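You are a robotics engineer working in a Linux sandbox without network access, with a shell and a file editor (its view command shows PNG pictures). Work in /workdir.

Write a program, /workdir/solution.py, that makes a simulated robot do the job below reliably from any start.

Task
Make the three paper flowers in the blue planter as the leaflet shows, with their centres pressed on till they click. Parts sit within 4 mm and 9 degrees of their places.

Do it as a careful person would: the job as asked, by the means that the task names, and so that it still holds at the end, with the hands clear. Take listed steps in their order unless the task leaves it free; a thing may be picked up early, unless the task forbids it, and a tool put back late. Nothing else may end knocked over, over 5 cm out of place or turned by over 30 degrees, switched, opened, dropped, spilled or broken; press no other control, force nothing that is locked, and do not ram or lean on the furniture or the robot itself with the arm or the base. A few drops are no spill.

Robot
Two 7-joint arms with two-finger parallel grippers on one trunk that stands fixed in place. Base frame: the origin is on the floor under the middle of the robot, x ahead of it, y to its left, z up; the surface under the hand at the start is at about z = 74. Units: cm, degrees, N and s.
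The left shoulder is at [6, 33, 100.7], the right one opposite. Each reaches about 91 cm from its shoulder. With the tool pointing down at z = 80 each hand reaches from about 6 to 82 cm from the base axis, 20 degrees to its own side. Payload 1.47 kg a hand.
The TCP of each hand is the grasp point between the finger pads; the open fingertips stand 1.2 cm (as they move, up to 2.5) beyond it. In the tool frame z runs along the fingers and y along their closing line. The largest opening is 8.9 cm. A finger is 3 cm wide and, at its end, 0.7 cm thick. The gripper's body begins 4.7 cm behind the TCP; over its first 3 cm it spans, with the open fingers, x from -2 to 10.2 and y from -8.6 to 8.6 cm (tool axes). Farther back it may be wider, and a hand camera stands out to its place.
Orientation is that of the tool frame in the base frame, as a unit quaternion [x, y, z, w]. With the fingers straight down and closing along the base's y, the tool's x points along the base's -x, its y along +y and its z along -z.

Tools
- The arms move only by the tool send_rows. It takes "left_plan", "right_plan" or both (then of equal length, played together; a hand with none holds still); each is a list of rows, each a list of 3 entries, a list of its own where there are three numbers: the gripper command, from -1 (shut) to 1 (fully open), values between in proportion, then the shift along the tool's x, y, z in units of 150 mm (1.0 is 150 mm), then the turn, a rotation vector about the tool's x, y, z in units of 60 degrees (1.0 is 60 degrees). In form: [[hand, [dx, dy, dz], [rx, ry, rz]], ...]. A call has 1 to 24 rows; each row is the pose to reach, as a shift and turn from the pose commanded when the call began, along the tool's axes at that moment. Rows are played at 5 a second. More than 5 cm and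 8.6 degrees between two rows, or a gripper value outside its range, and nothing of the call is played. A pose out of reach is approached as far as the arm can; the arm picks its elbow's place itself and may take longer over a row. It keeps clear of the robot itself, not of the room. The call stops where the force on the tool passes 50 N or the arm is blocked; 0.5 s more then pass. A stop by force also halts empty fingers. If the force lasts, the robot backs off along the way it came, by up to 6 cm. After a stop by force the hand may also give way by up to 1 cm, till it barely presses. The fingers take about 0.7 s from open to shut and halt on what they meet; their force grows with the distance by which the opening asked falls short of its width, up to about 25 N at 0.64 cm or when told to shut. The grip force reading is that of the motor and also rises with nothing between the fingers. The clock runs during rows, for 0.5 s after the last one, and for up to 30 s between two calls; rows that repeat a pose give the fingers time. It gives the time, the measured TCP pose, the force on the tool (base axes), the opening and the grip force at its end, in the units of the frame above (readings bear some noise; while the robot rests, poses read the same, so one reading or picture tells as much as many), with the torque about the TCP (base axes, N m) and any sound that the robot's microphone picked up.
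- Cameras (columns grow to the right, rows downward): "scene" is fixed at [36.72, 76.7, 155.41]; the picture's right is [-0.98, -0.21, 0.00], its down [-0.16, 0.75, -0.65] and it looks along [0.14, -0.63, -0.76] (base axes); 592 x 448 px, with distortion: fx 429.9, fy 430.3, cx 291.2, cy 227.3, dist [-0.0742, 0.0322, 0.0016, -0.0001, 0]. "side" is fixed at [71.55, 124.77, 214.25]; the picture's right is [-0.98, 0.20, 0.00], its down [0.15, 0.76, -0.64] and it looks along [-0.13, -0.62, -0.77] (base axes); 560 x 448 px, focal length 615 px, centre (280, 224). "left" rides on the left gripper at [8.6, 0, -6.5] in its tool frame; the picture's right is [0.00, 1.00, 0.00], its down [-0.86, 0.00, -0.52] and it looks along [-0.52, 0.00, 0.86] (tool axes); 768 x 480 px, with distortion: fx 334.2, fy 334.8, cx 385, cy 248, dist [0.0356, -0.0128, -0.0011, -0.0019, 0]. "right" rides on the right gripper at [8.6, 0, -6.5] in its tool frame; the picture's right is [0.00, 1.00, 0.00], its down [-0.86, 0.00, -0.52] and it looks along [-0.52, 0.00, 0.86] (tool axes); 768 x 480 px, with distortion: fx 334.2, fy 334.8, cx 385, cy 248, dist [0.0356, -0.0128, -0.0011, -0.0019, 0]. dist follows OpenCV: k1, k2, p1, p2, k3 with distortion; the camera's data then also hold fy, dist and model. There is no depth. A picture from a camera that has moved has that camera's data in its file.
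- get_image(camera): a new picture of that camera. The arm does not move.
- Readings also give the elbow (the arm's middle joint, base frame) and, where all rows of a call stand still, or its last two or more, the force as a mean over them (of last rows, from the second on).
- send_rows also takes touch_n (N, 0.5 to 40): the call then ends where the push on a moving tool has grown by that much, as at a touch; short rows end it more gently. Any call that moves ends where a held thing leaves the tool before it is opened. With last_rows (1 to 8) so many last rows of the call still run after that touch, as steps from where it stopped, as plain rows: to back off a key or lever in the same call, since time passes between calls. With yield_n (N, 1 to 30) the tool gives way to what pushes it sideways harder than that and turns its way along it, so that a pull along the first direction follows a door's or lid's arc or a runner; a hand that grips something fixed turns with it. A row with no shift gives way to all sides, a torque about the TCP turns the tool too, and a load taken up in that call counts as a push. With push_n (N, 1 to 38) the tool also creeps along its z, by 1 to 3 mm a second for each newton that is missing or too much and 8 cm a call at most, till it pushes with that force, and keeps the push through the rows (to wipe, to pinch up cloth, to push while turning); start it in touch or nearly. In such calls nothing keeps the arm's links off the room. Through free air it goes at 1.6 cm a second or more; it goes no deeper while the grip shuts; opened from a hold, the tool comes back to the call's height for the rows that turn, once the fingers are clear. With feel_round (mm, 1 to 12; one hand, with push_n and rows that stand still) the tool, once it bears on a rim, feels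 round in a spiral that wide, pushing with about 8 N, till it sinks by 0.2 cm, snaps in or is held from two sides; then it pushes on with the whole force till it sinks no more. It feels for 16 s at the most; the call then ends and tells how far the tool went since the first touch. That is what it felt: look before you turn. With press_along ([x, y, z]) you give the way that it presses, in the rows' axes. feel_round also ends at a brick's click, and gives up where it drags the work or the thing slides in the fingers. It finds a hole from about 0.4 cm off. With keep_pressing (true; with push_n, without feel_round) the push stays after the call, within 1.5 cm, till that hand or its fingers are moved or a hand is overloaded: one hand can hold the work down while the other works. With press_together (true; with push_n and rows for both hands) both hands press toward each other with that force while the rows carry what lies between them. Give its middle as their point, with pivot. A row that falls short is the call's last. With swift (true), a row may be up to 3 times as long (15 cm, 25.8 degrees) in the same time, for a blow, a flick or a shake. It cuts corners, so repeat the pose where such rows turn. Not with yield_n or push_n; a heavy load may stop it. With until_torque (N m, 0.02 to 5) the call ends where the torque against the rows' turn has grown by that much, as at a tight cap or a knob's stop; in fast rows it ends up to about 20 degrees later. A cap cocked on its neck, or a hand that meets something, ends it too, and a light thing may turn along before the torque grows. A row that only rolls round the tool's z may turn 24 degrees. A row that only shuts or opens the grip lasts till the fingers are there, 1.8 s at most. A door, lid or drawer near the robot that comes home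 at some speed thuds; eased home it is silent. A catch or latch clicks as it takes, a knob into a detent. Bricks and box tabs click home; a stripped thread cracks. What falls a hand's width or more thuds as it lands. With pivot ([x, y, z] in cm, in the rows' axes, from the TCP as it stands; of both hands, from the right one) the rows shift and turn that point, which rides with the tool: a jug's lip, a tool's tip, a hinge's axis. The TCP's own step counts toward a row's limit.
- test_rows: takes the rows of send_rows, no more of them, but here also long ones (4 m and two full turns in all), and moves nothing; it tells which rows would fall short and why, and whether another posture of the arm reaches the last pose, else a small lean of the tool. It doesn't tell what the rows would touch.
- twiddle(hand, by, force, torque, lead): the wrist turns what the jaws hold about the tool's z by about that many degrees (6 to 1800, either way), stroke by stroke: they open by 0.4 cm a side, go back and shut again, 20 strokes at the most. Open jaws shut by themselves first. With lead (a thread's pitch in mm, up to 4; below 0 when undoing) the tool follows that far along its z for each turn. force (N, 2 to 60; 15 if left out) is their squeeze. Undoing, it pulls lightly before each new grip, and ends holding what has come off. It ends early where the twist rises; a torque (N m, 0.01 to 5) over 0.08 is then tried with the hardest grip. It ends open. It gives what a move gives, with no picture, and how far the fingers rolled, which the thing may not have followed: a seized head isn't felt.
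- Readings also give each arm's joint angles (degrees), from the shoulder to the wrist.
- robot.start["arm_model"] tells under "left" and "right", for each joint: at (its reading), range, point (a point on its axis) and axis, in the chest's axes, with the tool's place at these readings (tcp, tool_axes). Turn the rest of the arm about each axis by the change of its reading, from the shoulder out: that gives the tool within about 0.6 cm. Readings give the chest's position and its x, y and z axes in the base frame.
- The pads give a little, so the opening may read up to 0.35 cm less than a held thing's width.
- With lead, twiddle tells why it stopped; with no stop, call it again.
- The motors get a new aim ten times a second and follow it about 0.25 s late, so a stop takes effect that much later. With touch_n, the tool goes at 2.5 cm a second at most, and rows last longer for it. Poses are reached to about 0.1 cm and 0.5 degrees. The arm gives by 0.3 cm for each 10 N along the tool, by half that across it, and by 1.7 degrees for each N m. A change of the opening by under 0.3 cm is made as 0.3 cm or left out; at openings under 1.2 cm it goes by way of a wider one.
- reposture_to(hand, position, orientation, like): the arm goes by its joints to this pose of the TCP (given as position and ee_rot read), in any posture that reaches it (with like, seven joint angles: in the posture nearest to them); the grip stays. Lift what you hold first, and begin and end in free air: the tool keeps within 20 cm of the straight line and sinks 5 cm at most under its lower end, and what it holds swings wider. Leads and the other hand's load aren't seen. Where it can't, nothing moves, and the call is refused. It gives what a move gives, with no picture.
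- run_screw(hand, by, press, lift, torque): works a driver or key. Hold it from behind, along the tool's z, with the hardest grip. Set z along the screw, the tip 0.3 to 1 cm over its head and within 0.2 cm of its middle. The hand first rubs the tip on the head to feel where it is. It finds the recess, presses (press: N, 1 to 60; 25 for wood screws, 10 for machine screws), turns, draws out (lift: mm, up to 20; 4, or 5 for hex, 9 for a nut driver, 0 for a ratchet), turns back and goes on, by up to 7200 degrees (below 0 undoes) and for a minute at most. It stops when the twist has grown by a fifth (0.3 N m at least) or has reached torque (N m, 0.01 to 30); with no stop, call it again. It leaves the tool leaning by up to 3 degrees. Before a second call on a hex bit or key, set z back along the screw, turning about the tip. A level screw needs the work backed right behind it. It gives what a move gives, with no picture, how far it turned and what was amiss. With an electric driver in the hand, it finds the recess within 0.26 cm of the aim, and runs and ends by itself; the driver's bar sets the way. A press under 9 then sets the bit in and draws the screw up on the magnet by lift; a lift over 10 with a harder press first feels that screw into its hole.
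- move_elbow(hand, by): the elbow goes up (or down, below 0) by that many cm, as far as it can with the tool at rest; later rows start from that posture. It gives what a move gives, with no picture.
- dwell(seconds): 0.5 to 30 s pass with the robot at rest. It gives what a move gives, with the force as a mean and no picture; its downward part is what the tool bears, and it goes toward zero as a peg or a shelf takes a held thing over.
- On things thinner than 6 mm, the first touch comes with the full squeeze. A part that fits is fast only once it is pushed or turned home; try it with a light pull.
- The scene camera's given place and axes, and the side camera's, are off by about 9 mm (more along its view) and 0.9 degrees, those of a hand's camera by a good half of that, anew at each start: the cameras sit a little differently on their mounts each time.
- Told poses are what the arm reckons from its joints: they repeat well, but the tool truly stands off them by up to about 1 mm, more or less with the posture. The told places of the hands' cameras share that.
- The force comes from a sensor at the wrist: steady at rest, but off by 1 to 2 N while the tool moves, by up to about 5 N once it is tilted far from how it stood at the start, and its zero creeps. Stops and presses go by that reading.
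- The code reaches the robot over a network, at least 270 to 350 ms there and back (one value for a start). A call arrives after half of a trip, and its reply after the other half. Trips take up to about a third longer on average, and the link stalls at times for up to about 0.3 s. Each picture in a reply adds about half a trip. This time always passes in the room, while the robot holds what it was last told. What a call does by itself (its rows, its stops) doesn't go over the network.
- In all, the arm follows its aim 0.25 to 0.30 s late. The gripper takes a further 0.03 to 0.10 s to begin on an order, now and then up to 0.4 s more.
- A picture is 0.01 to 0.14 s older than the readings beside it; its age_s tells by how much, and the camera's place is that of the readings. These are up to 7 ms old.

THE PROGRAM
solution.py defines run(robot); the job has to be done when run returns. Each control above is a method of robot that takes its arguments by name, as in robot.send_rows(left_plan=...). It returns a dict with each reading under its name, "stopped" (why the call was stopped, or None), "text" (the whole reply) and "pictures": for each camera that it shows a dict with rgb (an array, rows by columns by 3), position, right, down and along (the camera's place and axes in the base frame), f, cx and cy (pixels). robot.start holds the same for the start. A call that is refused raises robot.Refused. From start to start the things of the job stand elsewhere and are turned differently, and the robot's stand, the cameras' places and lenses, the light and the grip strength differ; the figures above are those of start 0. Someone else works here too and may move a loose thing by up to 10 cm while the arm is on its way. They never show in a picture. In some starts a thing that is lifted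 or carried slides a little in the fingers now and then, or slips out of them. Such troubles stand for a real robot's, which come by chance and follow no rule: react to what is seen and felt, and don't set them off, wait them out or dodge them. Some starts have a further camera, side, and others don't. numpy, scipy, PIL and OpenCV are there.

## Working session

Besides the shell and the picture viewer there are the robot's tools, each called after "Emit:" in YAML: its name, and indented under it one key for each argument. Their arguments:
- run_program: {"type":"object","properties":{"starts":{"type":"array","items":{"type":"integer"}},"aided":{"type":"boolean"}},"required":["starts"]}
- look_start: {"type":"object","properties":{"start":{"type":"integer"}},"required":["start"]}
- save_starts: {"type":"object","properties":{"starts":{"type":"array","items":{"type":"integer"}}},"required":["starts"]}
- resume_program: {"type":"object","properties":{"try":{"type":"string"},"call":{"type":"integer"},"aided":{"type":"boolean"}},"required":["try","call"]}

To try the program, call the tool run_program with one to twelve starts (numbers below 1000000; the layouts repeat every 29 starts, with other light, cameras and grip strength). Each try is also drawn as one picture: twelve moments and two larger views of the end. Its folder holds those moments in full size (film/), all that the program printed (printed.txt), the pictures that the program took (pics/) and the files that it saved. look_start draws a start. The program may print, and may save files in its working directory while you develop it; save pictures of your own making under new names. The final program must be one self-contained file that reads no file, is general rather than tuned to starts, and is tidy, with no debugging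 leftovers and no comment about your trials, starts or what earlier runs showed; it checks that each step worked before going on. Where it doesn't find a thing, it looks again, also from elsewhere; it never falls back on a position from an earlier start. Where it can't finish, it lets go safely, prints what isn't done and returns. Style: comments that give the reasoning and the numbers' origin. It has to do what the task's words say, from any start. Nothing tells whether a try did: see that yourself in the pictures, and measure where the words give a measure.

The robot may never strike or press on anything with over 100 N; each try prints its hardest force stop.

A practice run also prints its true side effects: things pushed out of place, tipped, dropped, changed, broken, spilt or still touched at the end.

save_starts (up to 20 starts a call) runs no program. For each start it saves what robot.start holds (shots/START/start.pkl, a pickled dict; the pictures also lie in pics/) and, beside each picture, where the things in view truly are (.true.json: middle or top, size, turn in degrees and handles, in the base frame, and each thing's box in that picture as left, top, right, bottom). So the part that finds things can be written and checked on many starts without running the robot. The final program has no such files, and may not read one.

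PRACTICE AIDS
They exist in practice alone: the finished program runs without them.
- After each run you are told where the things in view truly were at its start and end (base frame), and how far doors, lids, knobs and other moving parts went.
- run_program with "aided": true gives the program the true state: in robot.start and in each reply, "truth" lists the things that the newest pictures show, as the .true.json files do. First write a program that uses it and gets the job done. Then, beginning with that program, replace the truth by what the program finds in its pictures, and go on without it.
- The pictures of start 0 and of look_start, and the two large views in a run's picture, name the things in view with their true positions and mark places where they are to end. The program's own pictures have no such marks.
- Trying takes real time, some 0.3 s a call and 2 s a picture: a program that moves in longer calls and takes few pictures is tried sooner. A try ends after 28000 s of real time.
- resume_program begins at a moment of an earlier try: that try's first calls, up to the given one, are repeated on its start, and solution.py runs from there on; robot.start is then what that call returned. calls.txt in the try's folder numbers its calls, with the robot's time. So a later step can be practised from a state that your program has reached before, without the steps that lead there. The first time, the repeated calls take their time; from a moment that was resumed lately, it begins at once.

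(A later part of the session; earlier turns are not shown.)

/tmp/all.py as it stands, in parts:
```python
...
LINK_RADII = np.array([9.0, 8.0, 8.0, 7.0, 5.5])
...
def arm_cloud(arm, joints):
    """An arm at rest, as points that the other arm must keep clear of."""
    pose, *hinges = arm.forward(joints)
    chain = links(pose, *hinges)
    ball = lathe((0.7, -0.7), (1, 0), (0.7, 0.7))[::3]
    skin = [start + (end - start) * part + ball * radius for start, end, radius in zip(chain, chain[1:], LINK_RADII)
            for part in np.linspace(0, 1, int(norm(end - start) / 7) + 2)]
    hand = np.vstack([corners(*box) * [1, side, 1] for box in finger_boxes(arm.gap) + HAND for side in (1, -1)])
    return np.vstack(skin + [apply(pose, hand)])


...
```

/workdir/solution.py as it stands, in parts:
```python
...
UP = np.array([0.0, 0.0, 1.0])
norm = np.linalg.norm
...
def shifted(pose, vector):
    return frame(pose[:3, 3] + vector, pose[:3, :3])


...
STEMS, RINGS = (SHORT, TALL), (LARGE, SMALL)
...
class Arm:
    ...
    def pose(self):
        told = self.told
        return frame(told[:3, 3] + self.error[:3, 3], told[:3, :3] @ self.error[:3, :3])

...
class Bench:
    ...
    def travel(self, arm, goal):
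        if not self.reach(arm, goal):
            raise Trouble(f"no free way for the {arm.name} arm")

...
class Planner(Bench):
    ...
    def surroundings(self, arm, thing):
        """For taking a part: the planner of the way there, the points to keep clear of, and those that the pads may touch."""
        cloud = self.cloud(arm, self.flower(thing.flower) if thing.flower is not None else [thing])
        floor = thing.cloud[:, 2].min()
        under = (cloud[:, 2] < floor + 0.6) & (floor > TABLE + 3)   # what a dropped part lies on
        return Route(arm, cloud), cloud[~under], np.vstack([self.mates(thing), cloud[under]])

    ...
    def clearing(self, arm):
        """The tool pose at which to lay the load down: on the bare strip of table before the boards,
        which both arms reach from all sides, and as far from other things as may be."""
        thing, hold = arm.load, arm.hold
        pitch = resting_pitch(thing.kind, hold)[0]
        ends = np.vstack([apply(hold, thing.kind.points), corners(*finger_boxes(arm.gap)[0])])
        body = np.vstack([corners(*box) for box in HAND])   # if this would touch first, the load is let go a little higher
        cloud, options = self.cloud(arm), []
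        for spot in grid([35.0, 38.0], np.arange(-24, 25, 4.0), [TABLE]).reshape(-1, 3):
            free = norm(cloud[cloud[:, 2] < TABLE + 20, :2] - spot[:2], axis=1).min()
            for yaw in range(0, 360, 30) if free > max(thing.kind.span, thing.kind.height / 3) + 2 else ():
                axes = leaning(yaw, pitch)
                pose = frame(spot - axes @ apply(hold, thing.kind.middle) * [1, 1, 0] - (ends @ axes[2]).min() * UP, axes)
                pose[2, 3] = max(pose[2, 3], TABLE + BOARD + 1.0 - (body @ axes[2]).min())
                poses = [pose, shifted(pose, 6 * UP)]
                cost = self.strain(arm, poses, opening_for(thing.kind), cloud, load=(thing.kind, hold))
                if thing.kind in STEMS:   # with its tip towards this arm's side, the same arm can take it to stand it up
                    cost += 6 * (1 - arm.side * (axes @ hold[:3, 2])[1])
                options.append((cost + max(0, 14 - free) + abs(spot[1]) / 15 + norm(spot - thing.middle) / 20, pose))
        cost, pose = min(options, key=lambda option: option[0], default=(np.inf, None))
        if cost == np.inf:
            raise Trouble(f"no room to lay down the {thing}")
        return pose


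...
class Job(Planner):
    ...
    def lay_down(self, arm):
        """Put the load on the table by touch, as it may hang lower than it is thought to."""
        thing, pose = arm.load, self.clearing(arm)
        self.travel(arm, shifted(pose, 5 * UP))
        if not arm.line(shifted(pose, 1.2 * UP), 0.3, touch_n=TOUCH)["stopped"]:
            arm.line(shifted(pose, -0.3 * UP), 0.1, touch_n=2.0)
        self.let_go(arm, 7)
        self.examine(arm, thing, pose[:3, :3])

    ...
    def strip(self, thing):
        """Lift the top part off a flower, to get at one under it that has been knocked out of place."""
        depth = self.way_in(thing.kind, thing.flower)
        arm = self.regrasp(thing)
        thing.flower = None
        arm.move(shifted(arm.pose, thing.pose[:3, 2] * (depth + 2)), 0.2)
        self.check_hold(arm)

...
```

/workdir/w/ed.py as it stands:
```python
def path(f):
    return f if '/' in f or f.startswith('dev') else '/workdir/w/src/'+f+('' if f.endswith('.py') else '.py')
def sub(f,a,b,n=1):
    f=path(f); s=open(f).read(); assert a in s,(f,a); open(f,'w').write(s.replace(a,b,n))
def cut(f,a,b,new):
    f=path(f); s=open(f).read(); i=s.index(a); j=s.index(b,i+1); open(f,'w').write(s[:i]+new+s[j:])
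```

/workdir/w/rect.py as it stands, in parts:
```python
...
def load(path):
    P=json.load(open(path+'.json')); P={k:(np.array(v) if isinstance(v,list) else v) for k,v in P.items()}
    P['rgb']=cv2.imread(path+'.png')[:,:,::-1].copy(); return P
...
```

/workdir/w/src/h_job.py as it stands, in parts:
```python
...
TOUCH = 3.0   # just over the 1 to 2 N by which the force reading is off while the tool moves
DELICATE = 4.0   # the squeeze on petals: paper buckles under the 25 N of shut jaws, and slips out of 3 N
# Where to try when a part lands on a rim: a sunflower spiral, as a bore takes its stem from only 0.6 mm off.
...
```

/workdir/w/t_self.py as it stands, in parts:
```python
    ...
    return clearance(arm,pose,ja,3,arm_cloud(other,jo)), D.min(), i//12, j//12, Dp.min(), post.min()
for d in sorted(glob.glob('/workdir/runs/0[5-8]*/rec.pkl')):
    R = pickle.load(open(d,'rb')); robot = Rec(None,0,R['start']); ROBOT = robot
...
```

Emit:
resume_program:
  try: "082_start121"
  call: 323
  aided: true

```text
start 121: the program ran to its end; ended at 863 s after 109 calls; force stops 0; side effects: none; picture: runs/083_start121/film.png
truly, at the start (base frame, cm): flower planter middle [57.0, -3.3, 76.3], turned -96.0 degrees; short stem middle [49.9, 18.5, 81.6], turned 90.0 degrees; leaf pair middle [54.7, -39.2, 75.5], turned -156.0 degrees; large petal ring middle [40.1, 28.7, 74.7], turned -93.0 degrees; small petal ring middle [57.6, -31.2, 75.4], turned 86.0 degrees; tall stem middle [71.1, 18.5, 83.6], turned 90.0 degrees; leaf pair middle [66.9, -46.9, 74.7], turned -35.0 degrees; large petal ring middle [71.1, 29.5, 75.5], turned 90.0 degrees; small petal ring middle [47.1, -27.7, 75.4], turned 108.0 degrees; short stem middle [60.5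, 18.5, 81.6], turned 90.0 degrees; leaf pair middle [82.6, -32.1, 74.7], turned -36.0 degrees; large petal ring middle [52.0, 32.0, 75.5], turned -63.0 degrees; small petal ring middle [69.0, -28.0, 75.4], turned -171.0 degrees; flower centre middle [49.9, -13.3, 74.8], turned 168.0 degrees; flower centre middle [46.7, -8.3, 74.8], turned -21.0 degrees; flower centre middle [63.6, -20.1, 75.6], turned -70.0 degrees
truly, at the end (base frame, cm): flower planter middle [57.6, -6.3, 76.3], turned -98.0 degrees; short stem middle [52.0, 9.1, 81.6], turned 117.0 degrees; leaf pair middle [54.8, -39.6, 75.5], turned -156.0 degrees; large petal ring middle [38.0, 21.8, 74.7], turned -156.0 degrees; small petal ring middle [57.7, -31.6, 75.4], turned 86.0 degrees; tall stem middle [72.0, 16.0, 83.6], turned 109.0 degrees; leaf pair middle [66.9, -46.9, 74.7], turned -35.0 degrees; large petal ring middle [68.4, 26.4, 75.5], turned 110.0 degrees; small petal ring middle [36.6, -21.1, 74.6], turned -38.0 degrees; short stem middle [62.0, 12.5, 81.6], turned 107.0 degrees; leaf pair middle [82.6, -32.1, 74.7], turned -36.0 degrees; large petal ring middle [35.3, 4.0, 74.7], turned 40.0 degrees; small petal ring middle [69.0, -28.4, 75.4], turned -171.0 degrees; flower centre middle [49.9, -13.3, 74.8], turned 168.0 degrees; flower centre middle [46.7, -8.3, 74.8], turned -21.0 degrees; flower centre middle [63.6, -20.5, 75.6], turned -70.0 degrees
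Aside orange small ring [ 37.48 -18.33  74.53]
Trying again the right arm was stopped: stopped (right hand): the held thin
The orange small ring slipped from the fingers.
Aside orange small ring [ 30.81 -18.66  74.55]
Trying again the left arm fell short
Aside orange small ring [ 30.78 -18.67  74.54]
Trying again the orange small ring is no longer where it was
cut short
calls 328 cpu 14
```

```bash
cd /workdir/w; cut -c1-230 ../runs/083_start121/log.txt | head -60; tail -3 /tmp/cal.log | cut -c1-200; ls -la /tmp/cal.pkl
```

```text
[232] refine: 3v orange small ring [ 37.45 -18.32  75.18] y-6 t177 mf 0.04
[232] make_out: True orange small ring [ 37.45 -18.32  75.18] y-6 t177 mf 0.04
NOW orange small ring [ 37.45 -18.32  75.18] y-6 t177 mf 0.04
Aside orange small ring [ 37.48 -18.33  74.53]
[236] refine: 2v orange small ring [ 37.43 -18.4   75.2 ] y-6 t179 mf 0.02
[236] refine: 2v orange small ring [ 37.43 -18.39  75.2 ] y-6 t178 mf 0.02
[236] make_out: True orange small ring [ 37.43 -18.39  75.2 ] y-6 t178 mf 0.02
[236] pinch: right [ 39.87 -17.32  76.37] x [0.92 0.4  0.03] z [ 0.03  0.01 -1.  ]
[237] grip: 4.05 gap 4.0 squeeze 0.0 z 16.31
[241] refine: 2v orange small ring [ 37.45 -18.37  75.24] y-6 t179 mf 0.02
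[241] refine: 2v orange small ring [ 37.45 -18.37  75.24] y-6 t179 mf 0.02
[241] make_out: True orange small ring [ 37.45 -18.37  75.24] y-6 t179 mf 0.02
[246] grip: 3.85 gap 4.0 squeeze 0.0 z 0.15
   [247] STOP send_rows stopped in row 2 (right hand): the held thing left the tool; the commanded pose is now the measured one
[247] grip: 3.50 gap 3.56 squeeze 1.9 z 0.14
[248] grip: 3.75 gap 3.8 squeeze 0.1 z 0.16
[249] grip: 3.40 gap 3.48 squeeze 4.1 z 0.15
[250] clearing: [ 35.87 -21.45  80.58] z [-0.5   0.86 -0.09]
   [251] REFUSED reposture_to it found no way there; nothing moved [ -16.   27.    1.  125.   47.  105. -160.] [ 12.  -9.  14. 148.   3.  39.  -2.]
   [252] STOP reposture_to stopped (right hand): the held thing left the tool; the commanded pose is now the measured one
Trying again the right arm was stopped: stopped (right hand): the held thing left the tool; the commanded pose is now the measured one
The orange small ring slipped from the fingers.
[262] make_out: False orange small ring [ 31.1 -18.9  74.4] y22 t0 mf 1.00 | err [ 0.4  -0.2   0.45] yaw -1 tilt 180
[272] refine: 2v orange small ring [ 30.78 -18.66  75.2 ] y23 t177 mf 0.07 | err [ 0.11  0.04 -0.05] yaw -0 tilt 180
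[272] make_out: True orange small ring [ 30.78 -18.66  75.2 ] y23 t177 mf 0.07 | err [ 0.11  0.04 -0.05] yaw -0 tilt 180
NOW orange small ring [ 30.78 -18.66  75.2 ] y23 t177 mf 0.07 | err [ 0.11  0.04 -0.05] yaw -0 tilt 180
Aside orange small ring [ 30.81 -18.66  74.55]
[276] refine: 2v orange small ring [ 30.75 -18.68  75.19] y23 t177 mf 0.04 | err [ 0.08  0.03 -0.06] yaw 0 tilt 180
[276] refine: 2v orange small ring [ 30.76 -18.69  75.19] y23 t177 mf 0.04 | err [ 0.08  0.03 -0.06] yaw -0 tilt 180
[276] make_out: True orange small ring [ 30.76 -18.69  75.19] y23 t177 mf 0.04 | err [ 0.08  0.03 -0.06] yaw -0 tilt 180
[276] pinch: left [ 33.39 -19.05  76.38] x [ 0.99 -0.12  0.04] z [ 0.04  0.02 -1.  ]
[277] grip: 4.05 gap 4.08 squeeze 0.0 z 25.61
   [281] send_rows ['left hand out of reach, approached as far as the arm can: row 9 (row 9: the arm would meet the other arm; short by 1.1 cm and 0.0 ', "left joints allow a turn about the tool's z of: [290.0, -60.0]"]
   [282] send_rows ['left hand out of reach, approached as far as the arm can: row 1 (row 1: the arm would meet the other arm; short by 1.2 cm and 0.0 ', "left joints allow a turn about the tool's z of: [290.0, -60.0]"]
Trying again the left arm fell short
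NOW orange small ring [ 30.76 -18.69  75.19] y23 t177 mf 0.04 | err [ 0.08  0.03 -0.06] yaw -0 tilt 180
Aside orange small ring [ 30.78 -18.67  74.54]
[288] refine: 2v orange small ring [ 30.74 -18.69  75.2 ] y23 t177 mf 0.04 | err [ 0.07  0.02 -0.05] yaw -0 tilt 180
[288] refine: 2v orange small ring [ 30.75 -18.69  75.2 ] y23 t178 mf 0.04 | err [ 0.07  0.02 -0.05] yaw -0 tilt 180
[288] make_out: True orange small ring [ 30.75 -18.69  75.2 ] y23 t178 mf 0.04 | err [ 0.07  0.02 -0.05] yaw -0 tilt 180
[288] pinch: left [ 32.33 -16.56  76.38] x [0.6  0.8  0.04] z [ 0.03  0.02 -1.  ]
[289] grip: 4.05 gap 4.08 squeeze 0.2 z 25.60
[296] refine: 2v orange small ring [ 30.81 -18.69  75.22] y23 t180 mf 0.02 | err [ 0.11  0.02 -0.03] yaw -0 tilt 180
[296] refine: 2v orange small ring [ 30.81 -18.68  75.22] y23 t180 mf 0.02 | err [ 0.11  0.02 -0.03] yaw -0 tilt 180
[296] make_out: True orange small ring [ 30.81 -18.68  75.22] y23 t180 mf 0.02 | err [ 0.11  0.02 -0.03] yaw -0 tilt 180
[309] grip: 3.85 gap 3.8 squeeze 0.0 z 0.16
[310] grip: 3.50 gap 3.56 squeeze 2.2 z 0.15
[311] grip: 3.75 gap 3.84 squeeze 0.1 z 0.07
[312] grip: 3.40 gap 3.52 squeeze 3.4 z 0.07
[313] grip: 3.65 gap 3.52 squeeze 3.3 z 0.07
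[314] grip: 3.30 gap 3.44 squeeze 5.5 z 0.07
[315] clearing: [ 35.81 -22.52  80.58] z [-0.5  -0.86 -0.09]
   [315] REFUSED reposture_to it found no way there; nothing moved [  39.   37.    2.  104.   94.   78. -140.] [ 63.  28.  -1. 105.   0.  47. 114.]
[321] grip: 4.04 gap 4.08 squeeze 0.1 z 3.87
[327] refine: 2v FAILED orange small ring [ 35.36 -23.45  77.43] y159 t95 mf 0.82 | err [-1.56 -2.91  2.77] yaw 17 tilt 0
[327] make_out: False orange small ring [ 35.36 -23.45  77.43] y159 t95 mf 0.82 | err [-1.56 -2.91  2.77] yaw 17 tilt 0
[327] refine: 2v orange small ring [ 36.7  -21.    73.95] y22 t1 mf 0.03 | err [ 0.09  0.1  -0.  ] yaw -0 tilt 0
[327] make_out: True orange small ring [ 36.7  -21.    73.95] y22 t1 mf 0.03 | err [ 0.09  0.1  -0.  ] yaw -0 tilt 0
Trying again the orange small ring is no longer where it was
NOW orange small ring [ 36.7  -21.    73.95] y22 t1 mf 0.03 | err [ 0.09  0.1  -0.  ] yaw -0 tilt 0
[61] calibrate: right True n 14 mount [0.14 0.25 0.72] [-0.06  0.06  0.53] off -0.21 along 0.00 errz -0.02 pale blue planter [50.77 -1.46 74.  ] y-75 t0 mf 1.00 | err [0.07 0.14 0.05] yaw 0 tilt 0
[41] calibrate: left True n 14 mount [-0.19  0.35 -0.79] [ 0.08 -0.51 -0.06] off -0.03 along 0.00 errz -0.06 pale blue planter [54.64 12.56 74.  ] y89 t0 mf 1.00 | err [0.04 0.06 0.05] yaw -0 tilt 0
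[62] calibrate: right True n 14 mount [ 0.45 -0.19  0.69] [-0.29 -0.24  0.74] off -0.22 along 0.00 errz 0.03 pale blue planter [54.7  12.37 74.  ] y89 t0 mf 1.00 | err [ 0.1  -0.13  0.05] yaw -0 tilt 
-rw-r--r-- 1 agent agent 16484 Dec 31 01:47 /tmp/cal.pkl
```

```bash
cd /workdir/w; sed -i "s#/workdir/runs/0\[5-8\]\*/rec.pkl#/workdir/runs/083*/rec.pkl#" t_self.py; python3 t_self.py;  python3 - <<'E'
import pickle, numpy as np
np.set_printoptions(precision=2, suppress=True, linewidth=190)
res = pickle.load(open('/tmp/cal.pkl','rb'))
res = [r for r in res if np.abs(r[2][0,:2]).max() < 1]
for d,a,row in res:
    if row[0,3] > 0.5 or abs(row[0,2])>0.12: print(d,a,row[0],row[1,:3],row[2,:3],row[3,:3],row[4,:3])
A = np.array([r[2] for r in res]); print(len(A)); print(np.sqrt((A**2).mean(0))); print(np.median(A[:,0,3:],axis=0))
E
```

```text
083_start121/r 281 left [ 24.34 -17.94  81.85] [ 10. -16. 102.] [ 1.6  1.4  3.   0.  10.9  4.1] ['would meet the other arm']
083_start121/r 282 left [ 24.35 -17.96  81.86] [ 10. -16. 102.] [ 1.5  1.4  3.   0.  10.9  4.1] ['would meet the other arm']
   ok 083_start121/r [  1.   -0.8   3.    2.   21.    5.1  18.  -21.  123. ] [  2.6   2.3   3.    0.   13.1   3.6  10.  -16.  108. ]
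062_start93 left [ 0.07  0.1  -0.05  0.52  0.96] [ 0.07  0.11 -0.05] [ 0.08  0.1  -0.04] [ 0.07  0.11 -0.04] [ 0.08  0.11 -0.03]
064_start101 right [0.22 0.06 0.17 0.66 1.76] [0.23 0.05 0.17] [0.22 0.06 0.16] [0.23 0.06 0.16] [0.23 0.06 0.14]
064_start102 left [ 0.09  0.05 -0.16  0.32  0.87] [ 0.09  0.06 -0.17] [ 0.09  0.05 -0.15] [ 0.09  0.05 -0.15] [ 0.09  0.05 -0.14]
064_start96 right [-0.05 -0.16 -0.15  0.38  1.21] [-0.04 -0.16 -0.15] [-0.05 -0.16 -0.13] [-0.04 -0.16 -0.12] [-0.04 -0.16 -0.09]
064_start99 right [ 0.04 -0.05  0.19  0.26  0.46] [ 0.04 -0.05  0.19] [ 0.04 -0.05  0.16] [ 0.04 -0.05  0.16] [ 0.04 -0.05  0.13]
068_start106 right [-0.01 -0.06  0.12  0.25  0.34] [-0.01 -0.06  0.12] [-0.01 -0.06  0.1 ] [-0.01 -0.06  0.1 ] [-0.02 -0.06  0.06]
070_start116 left [-0.28  0.14 -0.3   0.73  3.67] [-0.28  0.14 -0.31] [-0.28  0.13 -0.28] [-0.28  0.14 -0.3 ] [-0.28  0.14 -0.29]
64
[[0.09 0.1  0.07 0.29 0.74]
 [0.09 0.1  0.07 0.3  0.81]
 [0.09 0.1  0.06 0.29 0.74]
 [0.09 0.1  0.06 0.3  0.81]
 [0.09 0.1  0.05 0.3  0.82]]
[0.25 0.46]
```

View /workdir/runs/083_start121/film.png

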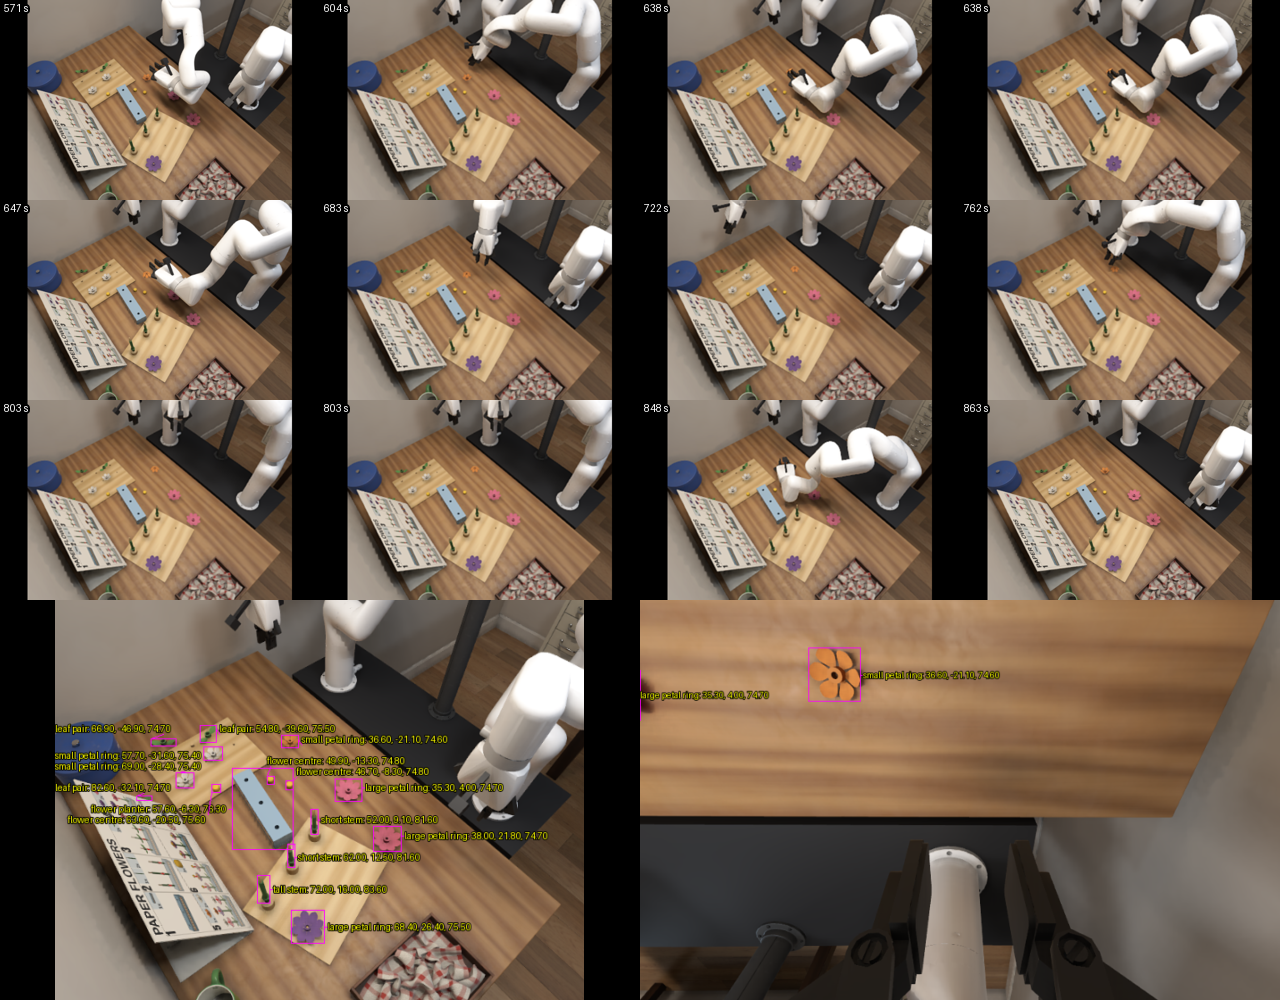

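```bash
cd /workdir/w; cp -r src src_bak11; python3 - <<'E'
exec(open('ed.py').read())
sub('e_motion', '''    """An arm at rest, as points that the other arm must keep clear of."""''',
 '''    """An arm at rest, as points that the other arm must keep clear of; 1.5 cm fatter, as the robot keeps them apart too."""''')
sub('e_motion', '''    skin = [start + (end - start) * part + ball * radius for start, end, radius in zip(chain, chain[1:], LINK_RADII)
            for part''', '''    skin = [start + (end - start) * part + ball * radius for start, end, radius in zip(chain, chain[1:], LINK_RADII + 1.5)
            for part''')
sub('h_job', "DELICATE = 4.0   # the squeeze on petals: paper buckles under the 25 N of shut jaws, and slips out of 3 N",
 "DELICATE = 5.0   # the squeeze on petals: a fifth of that of shut jaws, as paper buckles, yet enough to carry a ring")
E
cat src/*.py > /tmp/all.py; awk 'length>125{print FILENAME": "FNR": "length}' src/*.py; python3 unused.py; python3 -m pyflakes /tmp/all.py 2>&1 | head; grep -n -i "start [0-9]\|trial\|earlier run\|debug\|TODO\|truth" /tmp/all.py; cat src/b_parts.py; sed -n 1,64p src/c_vision.py; sed -n 114,272p src/c_vision.py
```

```text
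src/g_grasp.py: 171: 126
def run
review {'occasion'}
python3.13: No module named pyflakes
# ---------------------------------------------------------------- the things of the job

TABLE = 74.0
BOARD = 0.8                      # thickness of the boards that some parts lie on
PLANTER_SIZE = (24.0, 5.4, 4.7)
HOLES = (-8.8, 8.8, 0.0)         # along the planter; the ends first, as the tall flower overhangs them
HOLE_DEPTH = 3.5
SOCKET_HEIGHT = 2.8              # the stems wait in wooden sockets
COLLAR = 5.25                    # a stem's foot to the top of its collar
TIP = 3.1                        # length of the thin wooden tip over the green shaft


class Kind:
    """A shape, as measured in calibrated close-ups. Its frame is at its foot, z along its axis.
    The outlines are convex solids and thin sheets; folds is its symmetry, 0 if it is round."""

    def __init__(self, name, solids, sheets=(), radius=0.0, bore=0.0, folds=0):
        self.name, self.radius, self.bore, self.folds = name, radius, bore, folds
        outlines = list(solids) + list(sheets)
        self.points = np.vstack(outlines)
        self.cuts = np.cumsum([len(outline) for outline in outlines])[:-1]
        self.solids = len(solids)
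        self.height = max(solid[:, 2].max() for solid in solids)
        self.span = norm(self.points[:, :2], axis=1).max()
        self.middle = np.array([0, 0, (self.points[:, 2].min() + self.height) / 2])
        self.cloud = np.vstack([solid[::4] for solid in solids] + [sheet[::3] for sheet in sheets])
        self.marks = self.cloud                 # the points that a picture of it should show
        self.core = None                        # a piece that is left out when it is compared with a picture
        self.blank, self.blank_side = None, 0   # a piece of another colour, seen from above (1) or below (-1)

    def above(self, depth):
        """What shows of this shape when it stands so deep in a hole."""
        shape = copy.copy(self)
        shape.points = np.maximum(self.points, [-np.inf, -np.inf, depth])
        return shape


def petalled(name, radius, height, bore, folds, profile, cup):
    """A hub with petals. A petal's profile lists radius, half width and height; its sides curl up."""
    r, half, z = np.array(profile).T
    side = np.column_stack([r, half, z + cup * half ** 2])
    petal = np.vstack([side, side[::-1] * [1, -1, 1]])
    petals = [apply(spin(360 * i / folds), petal) for i in range(folds)]
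    kind = Kind(name, [lathe((radius, 0), (radius, height))], petals, radius, bore, folds)
    kind.core = Kind("hub", [lathe((radius - 0.1, 0.2), (radius - 0.1, height))])   # bore, peg and shaded side
    kind.marks = kind.cloud[norm(kind.cloud[:, :2], axis=1) > kind.span / 2]
    return kind


def stem_kind(name, length):
    """Only the green of a stem is drawn, as its tip has the colour of the table."""
    shaft = lathe((0.52, 0), (0.52, length - TIP))
    collar = lathe((0.52, COLLAR - 0.65), (0.9, COLLAR - 0.2), (0.9, COLLAR))
    kind = Kind(name, [shaft, collar], radius=0.52)
    kind.height = length
    kind.blank, kind.blank_side = Kind("tip", [lathe((0.29, length - TIP), (0.29, length))]), 1
    kind.cloud = np.vstack([circle(0.3 if z > length - TIP else 0.52, z, 4) for z in np.arange(length, 0, -1.1)]
                           + [circle(0.9, COLLAR, 6)])
    kind.marks = lathe((0.7, length - TIP), (0.7, length - TIP - 2.5))
    return kind


def planter_kind():
    length, width, height = PLANTER_SIZE
    kind = Kind("planter", [corners((-length / 2, -width / 2, 0), (length / 2, width / 2, height))], folds=2)
    kind.cloud = grid(np.linspace(-length / 2, length / 2, 21), [-width / 2, 0, width / 2],
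                      np.linspace(1, height, 4)).reshape(-1, 3)
    return kind


PLANTER = planter_kind()
HOLE = Kind("hole", [circle(1.4, 0)])   # with the rim that has to show round it
SOCKET = Kind("socket", [lathe((1.6, 0), (1.6, SOCKET_HEIGHT))])
SHORT, TALL = stem_kind("short stem", 13.6), stem_kind("tall stem", 17.6)
LEAF = petalled("leaf pair", 0.92, 1.33, 0.62, 2, cup=-0.03, profile=[
    (0.9, 0.3, 0.2), (1.2, 0.55, 0.24), (1.6, 0.87, 0.36), (2.0, 1.06, 0.5), (2.4, 1.12, 0.64),
    (3.0, 0.92, 0.88), (3.5, 0.5, 1.13), (3.97, 0.01, 1.38)])
LARGE = petalled("large ring", 0.8, 1.1, 0.35, 8, cup=-0.04, profile=[
    (0.8, 0.33, 0.2), (1.6, 0.7, 0.4), (2.3, 1.06, 0.66), (2.7, 1.04, 0.84), (3.1, 0.93, 1.03),
    (3.5, 0.62, 1.28), (3.79, 0.08, 1.48)])
SMALL = petalled("small ring", 0.8, 1.3, 0.35, 6, cup=-0.04, profile=[
    (0.8, 0.2, 0.12), (1.2, 0.5, 0.27), (1.6, 0.78, 0.47), (1.97, 0.89, 0.7), (2.27, 0.79, 0.88),
    (2.53, 0.49, 1.06), (2.67, 0.05, 1.2)])
CENTRE = Kind("centre", [lathe((1.04, 0), (1.04, 1.03), (0.72, 1.55))], radius=1.04, bore=0.33)
CENTRE.blank, CENTRE.blank_side = Kind("bore", [circle(CENTRE.bore, 0)]), -1
STEMS, RINGS = (SHORT, TALL), (LARGE, SMALL)


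class Thing:
    def __init__(self, kind, colour, pose):
        self.kind, self.colour, self.pose = kind, colour, pose
        self.flower = None    # the hole of the planter that it is mounted over
        self.sunk = 0.0       # how much of its height is out of sight
        self.failed = []      # the tool axes with which it could not be taken
        self.misfit = 1.0     # the share of it that disagreed with the pictures in its last fit
        self.cost = np.inf    # that fit's sum of squares, which also shows small disagreements
        self.clicked = False  # whether it has been heard to snap on

    def __str__(self):
        return f"{self.colour} {self.kind.name}"

    @property
    def shape(self):
        return self.kind.above(self.sunk) if self.sunk else self.kind

    @property
    def top(self):
        return apply(self.pose, self.kind.points)[:, 2].max()

    @property
    def middle(self):
        return apply(self.pose, self.kind.middle)

    @property
    def cloud(self):
        return apply(self.pose, self.kind.cloud)

    @property
    def tilt(self):
        return angle_between(self.pose[:3, 2], UP)


def fingertip(gap):
    """How far the fingertips stand beyond the TCP. Each finger swings on 5.5 cm links."""
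    return np.sqrt(5.5 ** 2 - (gap / 2 - 0.9) ** 2) - 3.0


def finger_boxes(gap):
    """The finger on the +y side as boxes in the tool frame: pad, back plate, and links."""
    tip, y = fingertip(gap), gap / 2
    return [((-1.5, y, tip - 3.9), (1.5, y + 0.7, tip)),
            ((-0.9, y, tip - 3.9), (0.9, y + 1.4, tip - 0.9)),
            ((-1.5, y, tip - 5.3), (1.5, y + 2.2, tip - 3.6)),
            ((-1.5, y, tip - 6.5), (1.5, y + 3.6, tip - 4.9)),
            ((-1.5, 0, -9.0), (1.5, max(6.3, y + 4.2), tip - 6.0))]


# ---------------------------------------------------------------- vision

CAMERA_IN_TOOL = rigid(frame((8.6, 0, -6.5), np.array([[0, 1, 0], [-0.8562, 0, -0.5166], [-0.5166, 0, 0.8562]]).T))

# Colours as (log R/G, log B/G) less those of the table in the same camera, which takes out shade
# and colour cast. Wood has several: the table, its dark grain, its glare, and the boards.
COLOURS = {"wood": [(0.0, 0.0), (0.04, -0.07), (-0.05, 0.08), (-0.10, -0.01)],
           "white": [(-0.21, 0.22)], "blue": [(-0.39, 0.39)], "pink": [(0.33, 0.46)],
           "purple": [(0.03, 0.71)], "orange": [(0.19, -0.29), (0.26, -0.45)],
           "yellow": [(-0.06, -0.63), (0.05, -0.6), (0.05, -0.42)], "green": [(-0.57, -0.27), (-0.48, -0.33)]}
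# Glare pales these colours. The paler tones count only where they are much brighter than the table.
GLARE = {"white": [(-0.28, 0.3)], "yellow": [(-0.14, -0.45), (-0.22, -0.3)]}
NAMES = list(COLOURS)
# Petals tint their own shadow, and the planter's sides are as blue as its top. These are told
# from the thing by being darker than the brightest of it nearby, by this much (log).
SHADOW = {"pink": 0.7, "orange": 0.7, "purple": 0.7, "blue": 0.5}


def chroma(rgb):
    """Per pixel: log R/G, log B/G, log G, and by how much overexposure may have cut the first."""
    r, g, b = np.moveaxis(np.log(rgb.astype(np.float32) + 4), -1, 0)
    return np.stack([r - g, b - g, g, np.float32(0.2) * (rgb[..., 0] > 248)], -1)


def colour_distances(tones):
    slack = tones[..., 3] / 2
    red, blue, dim = tones[..., 0] + slack, tones[..., 1], np.maximum(0.45 - tones[..., 2], 0) ** 2

    def squared_distance(a, b):
        return np.maximum(np.abs(red - a) - slack, 0) ** 2 + (blue - b) ** 2

    return np.sqrt([np.min([squared_distance(*tone) for tone in COLOURS[name]]
                           + [squared_distance(*tone) + dim for tone in GLARE.get(name, ())], axis=0) for name in NAMES])


def likeness(tones, colour, cell):
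    """From 0 to 1: whether each pixel is nearer to this colour than to any other."""
    distances, own = colour_distances(tones), NAMES.index(colour)
    labels = distances.argmin(0)
    # Blends at an edge pass through third colours, so only those that fill some area are rivals.
    rivals = [i for i in range(len(NAMES)) if i != own
              and (NAMES[i] == "wood" or cv2.erode((labels == i).astype(np.uint8), disc(0.25 / cell)).any())]
    lead = distances[rivals].min(0) - distances[own] + 0.12 * (colour == "green")   # blur eats into dark green
    like = np.clip(0.5 + lead / 0.12, 0, 1)
    if colour in SHADOW:
        nearby = np.ones((int(1.0 / cell) | 1,) * 2, np.uint8)
        brightest = cv2.dilate(np.where(like > 0.9, tones[..., 2], -9).astype(np.float32), nearby)
        like *= np.clip(0.5 + (tones[..., 2] - brightest + SHADOW[colour]) / 0.3, 0, 1)
    if colour == "yellow":   # a centre's bore shows as a dark spot within the yellow
        light = np.where(like > 0.5, tones[..., 2], -3).astype(np.float32)
        like *= np.clip((tones[..., 2] - cv2.morphologyEx(light, cv2.MORPH_CLOSE, disc(0.45 / cell)) + 0.6) / 0.35, 0, 1)
    return like.astype(np.float32)


def disc(radius):
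    return cv2.getStructuringElement(cv2.MORPH_ELLIPSE, (2 * round(radius) + 1,) * 2)


def paint(canvas, kind, pixels, value=255):
    """Fill a shape's silhouette, given the pixels of its points."""
    for i, outline in enumerate(np.split(np.round(pixels * 8).astype(np.int32), kind.cuts)):
        cv2.fillPoly(canvas, [cv2.convexHull(outline) if i < kind.solids else outline], value, shift=3)


    def project(self, points):
        local = apply(inverse(self.camera), points)
        return self.distort(np.clip(local[..., :2] / np.maximum(local[..., 2:], 0.1), -9, 9))

    def frames(self, points):
        return np.all(np.abs(self.project(points) - self.size / 2) < self.size / 2, axis=-1)

    def sample(self, image, pixels, blend=cv2.INTER_LINEAR):
        return cv2.remap(image, pixels.astype(np.float32), None, blend)

    def unhidden(self, shapes=()):
        """1 where neither the fingers nor these shapes (kind, pose) are, with 5 pixels to spare."""
        fingers = Kind("fingers", [corners(*box) * [1, side, 1] for box in finger_boxes(self.gap)[:4] for side in (1, -1)])
        canvas = np.zeros(self.rgb.shape[:2], np.uint8)
        for kind, pose in [(fingers, self.tool), *shapes]:
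            paint(canvas, kind, self.project(apply(pose, kind.points)))
        canvas[[0, -1]] = canvas[:, [0, -1]] = 255
        return (cv2.dilate(canvas, disc(5)) == 0).astype(np.uint8)


class Patch:
    """An undistorted cut-out round a shape, with cells of a given size at the shape's distance.
    It holds how much each cell looks like the shape, to be compared with the drawn silhouette."""

    def __init__(self, view, shape, colour, pose, hidden=(), margin=0.6, cell=0.06):
        self.view, self.shape, self.cell, self.back = view, shape, cell, inverse(view.camera)
        local = apply(self.back @ pose, shape.points)
        self.scale = max(local[:, 2].mean(), 5.0) / cell
        flat = local[:, :2] / np.maximum(local[:, 2:], 2.0) * self.scale
        edge = view.size / 2 / view.focal * self.scale
        self.corner = np.floor(np.clip(flat.min(0) - margin / cell, -edge, edge))
        far = np.clip(flat.max(0) + margin / cell, -edge, edge)
        self.width, self.height = np.maximum(far - self.corner, 2).astype(int)
        cells = grid(np.arange(self.height), np.arange(self.width))[..., ::-1]
        pixels = view.distort((cells + self.corner) / self.scale)
        smooth = cv2.GaussianBlur(view.rgb, (0, 0), max(0.6, 0.4 * view.focal[0] / self.scale))
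        self.tones = chroma(view.sample(smooth, pixels)) - view.arm.table_colour
        self.weight = view.sample(view.unhidden(hidden), pixels).astype(np.float32)
        self.seen = likeness(self.tones, colour, cell) if colour else None
        self.hub = self.weight * self.draw(pose, shape.core) if shape.core else 0 * self.weight
        self.weight -= self.hub

    def cells(self, pose, points):
        local = apply(self.back @ pose, points)
        return local[:, :2] / np.maximum(local[:, 2:], 1.0) * self.scale - self.corner

    def draw(self, pose, shape=None):
        """A silhouette, drawn three times as fine for soft edges."""
        shape = shape or self.shape
        canvas = np.zeros((3 * self.height, 3 * self.width), np.uint8)
        paint(canvas, shape, 3 * self.cells(pose, shape.points) + 1)
        if shape.blank and (inverse(self.back @ pose)[2, 3] - shape.blank.middle[2]) * shape.blank_side > 0:
            paint(canvas, shape.blank, 3 * self.cells(pose, shape.blank.points) + 1, 0)
        return cv2.resize(canvas, (self.width, self.height), interpolation=cv2.INTER_AREA) / np.float32(255)

    def difference(self, pose):
        """Drawn less seen. Blur moves all colour edges in or out a little, so an even rim is taken off."""
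        drawn = self.draw(pose)
        wrong, rim = (cv2.GaussianBlur(image * self.weight, (0, 0), 1.3) for image in
                      (drawn - self.seen, cv2.morphologyEx(drawn, cv2.MORPH_GRADIENT, disc(1))))
        return wrong - rim * np.clip(np.vdot(wrong, rim) / (np.vdot(rim, rim) + 1), -0.6, 0.6)

    def areas(self, pose):
        """The areas that disagree, that are drawn and in sight, and that are drawn at all."""
        drawn = self.draw(pose)
        wrong = np.clip(2 * np.abs(self.difference(pose)) - 0.4, 0, 1) * cv2.dilate(drawn, disc(0.3 / self.cell))
        lacking = max(0, np.sum(self.hub * (1 - 3 * self.seen)))   # a third of a hub, at least, shows its colour
        return np.array([wrong.sum() + lacking, (drawn * self.weight + self.hub).sum(), drawn.sum()]) * self.cell ** 2


def misfit(patches, pose):
    """The share of the visible silhouette that disagrees with the pictures; 1 if little is visible."""
    wrong, visible, drawn = sum(patch.areas(pose) for patch in patches)
    return wrong / visible if visible > 0.1 * drawn + 0.5 else 1.0


def fit(patches, kind, expected, spread, start=None, joint=None, rounds=10):
    """The pose whose silhouettes agree best with the patches (Gauss-Newton), and its cost. spread says how
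    far off the expected pose may be, along and about the axes of joint: the shape's middle, unless given."""
    joint = expected @ frame(kind.middle) if joint is None else joint
    rest = inverse(joint) @ expected

    def posed(change):
        return joint @ frame(change[:3], rotation(change[3:])) @ rest

    def residual(change):
        # Scaled so that 10 cm of outline that lie 0.2 mm off count about as much as one spread.
        pose = posed(change)
        return np.concatenate([patch.difference(pose).ravel() * 30 * patch.cell for patch in patches] + [change / spread])

    offset = np.eye(4) if start is None else inverse(joint) @ start @ inverse(rest)
    change = np.r_[offset[:3, 3], turn_of(offset)]
    lever = max(1.5, kind.span, kind.height / 2)
    probes = 0.7 * patches[0].cell * np.r_[np.ones(3), np.full(3, np.degrees(1 / lever))]
    now = residual(change)
    for _ in range(rounds):
        jacobian = np.column_stack([(residual(change + probe) - residual(change - probe)) / (2 * probe.sum())
                                    for probe in np.diag(probes)])
        step = -np.linalg.solve(jacobian.T @ jacobian, jacobian.T @ now)
        after, step = min(((residual(change + step * gain), step * gain) for gain in (0.4, 1.0, 2.5)),
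                          key=lambda option: norm(option[0]))
        if norm(after) > norm(now):
            break
        now, change = after, change + step
        if np.abs(step / probes).max() < 0.1:
            break
    return rigid(posed(change)), float(now @ now)


class Map:
    """The share of the views that show each colour at the cells of a level plane."""
    CELL = 0.3
    XY = grid(np.arange(17, 104, CELL), np.arange(-78, 78, CELL))

    def __init__(self, views, z, shapes=()):
        points = np.dstack([self.XY, np.full(self.XY.shape[:2], z)])
        self.votes = np.zeros((len(NAMES), *self.XY.shape[:2]), np.float32)
        for view in views:
            pixels = view.project(points)
            load = [(view.load.kind, view.tool @ view.hold)] if view.load else []
            labels = view.sample((view.labels + 1) * view.unhidden([*shapes, *load]), pixels, cv2.INTER_NEAREST)
            self.votes += labels == np.arange(1, len(NAMES) + 1)[:, None, None]
        self.count = self.votes.sum(0)

    def share(self, colour):
        return self.votes[NAMES.index(colour)] / np.maximum(self.count, 1)

    @classmethod
    def bare(cls, views, z):
        """The cells at this height through which some view sees wood."""
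        points = np.dstack([cls.XY, np.full(cls.XY.shape[:2], z)])
        return np.any([view.sample(view.bare, view.project(points), cv2.INTER_NEAREST) for view in views], axis=0)

    @classmethod
    def footprint(cls, kind, pose, grow=0.0):
        canvas = np.zeros(cls.XY.shape[:2], np.uint8)
        paint(canvas, kind, (apply(pose, kind.points)[:, 1::-1] - cls.XY[0, 0, ::-1]) / cls.CELL)
        return cv2.dilate(canvas, disc(grow / cls.CELL)) > 0

    @classmethod
    def matches(cls, share, kind, least, most):
        """Poses at which the shape's top view is full of the colour and a band round it is not."""
        size = int((kind.span + 2.0) / cls.CELL)
        yaws = np.arange(0, 360 / kind.folds, 60 / kind.span) if kind.folds else [0.0]
        scores = []
        for yaw in yaws:
            inside = np.zeros((2 * size + 1,) * 2, np.uint8)
            paint(inside, kind, apply(spin(yaw), kind.points)[:, 1::-1] / cls.CELL + size)
            band = cv2.dilate(inside, disc(1.8 / cls.CELL)) - cv2.dilate(inside, disc(0.3 / cls.CELL))
            scores.append(cv2.filter2D(share, -1, inside / inside.sum() - band / band.sum()))
        best, which = np.max(scores, axis=0), np.argmax(scores, axis=0)
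        for _ in range(most):
            cell = np.unravel_index(best.argmax(), best.shape)
            if best[cell] < least:
                return
            yield frame((*cls.XY[cell], TABLE)) @ spin(yaws[which[cell]])
            best[norm(cls.XY - cls.XY[cell], axis=-1) < max(2.0, 0.9 * kind.span)] = 0
```

```bash
cd /workdir/w; python3 - <<'E'
exec(open('ed.py').read())
sub('h_job', '''        thing, pose = arm.load, self.clearing(arm)
        self.travel(arm, shifted(pose, 5 * UP))
''', '''        thing, pose = arm.load, self.clearing(arm)
        thing.failed.append(pose[:3, :3])   # should the arm not get there, it will try with the hand turned another way
        self.travel(arm, shifted(pose, 5 * UP))
        thing.failed.clear()
''')
sub('g_grasp', '''                if thing.kind in STEMS:   # with its tip towards''', '''                cost += 6 * sum(norm(axes - failed) < 1 for failed in thing.failed)
                if thing.kind in STEMS:   # with its tip towards''')
sub('b_parts', "# the tool axes with which it could not be taken", "# the tool axes with which it could not be taken or laid down")
sub('g_grasp', '"""For taking a part: the planner of the way there, the points to keep clear of, and those that the pads may touch."""',
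 '"""For taking a part: the route planner, the points to keep clear of, and those that the pads may touch."""')
E
awk 'length>125{print FILENAME": "FNR": "length}' src/*.py; cat src/*.py > ../solution.py; cp ../solution.py final_v2.py; python3 -m py_compile ../solution.py; diff final_v1.py final_v2.py | grep -c '^[<>]'; cat > judge.py <<'E'
import re, sys, numpy as np
def wrap(a,p): return (a+p/2)%p-p/2
def judge(text):
    items = [(n.strip(), np.array(eval(m)), float(t)) for n,m,t in re.findall(r'([a-z ]+) middle (\[[^\]]*\]), turned (-?[\d.]+)', text)]
    pl = [i for i in items if 'planter' in i[0]][0]; ax = np.array([np.cos(np.radians(pl[2])), np.sin(np.radians(pl[2]))])
    Z = {'short stem':(82.0,None),'tall stem':(None,84.0),'leaf pair':(81.2,81.2),'large petal ring':(86.4,90.4),'small petal ring':(87.5,91.5),'flower centre':(88.9,92.9)}
    P = {'leaf pair':(35,180),'large petal ring':(0,45),'small petal ring':(0,60)}
    wxy=wz=wa=0; n=0; cz=[]
    for name,m,t in items:
        if name not in Z: continue
        a = min((-8.8,0,8.8), key=lambda a: np.linalg.norm(pl[1][:2]+a*ax-m[:2])); n+=1
        z = Z[name][a==0]
        wxy=max(wxy,np.linalg.norm(pl[1][:2]+a*ax-m[:2])); wz=max(wz,abs(m[2]-(z or 0)))
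        if name in P: wa=max(wa,abs(wrap(t-pl[2]-P[name][0],P[name][1])))
        if name=='flower centre': cz.append(round(float(m[2]-z),1))
    return f'n {n} xy {wxy:.2f} z {wz:.2f} turn {wa:.0f} centres {cz}'
if __name__=='__main__':
    for l in sys.stdin:
        if 'at the end' in l: print(judge(l))
E
ls ../runs/069_start117
```

```text
104
calls.txt
film
film.png
pics
printed.txt
solution.py
```

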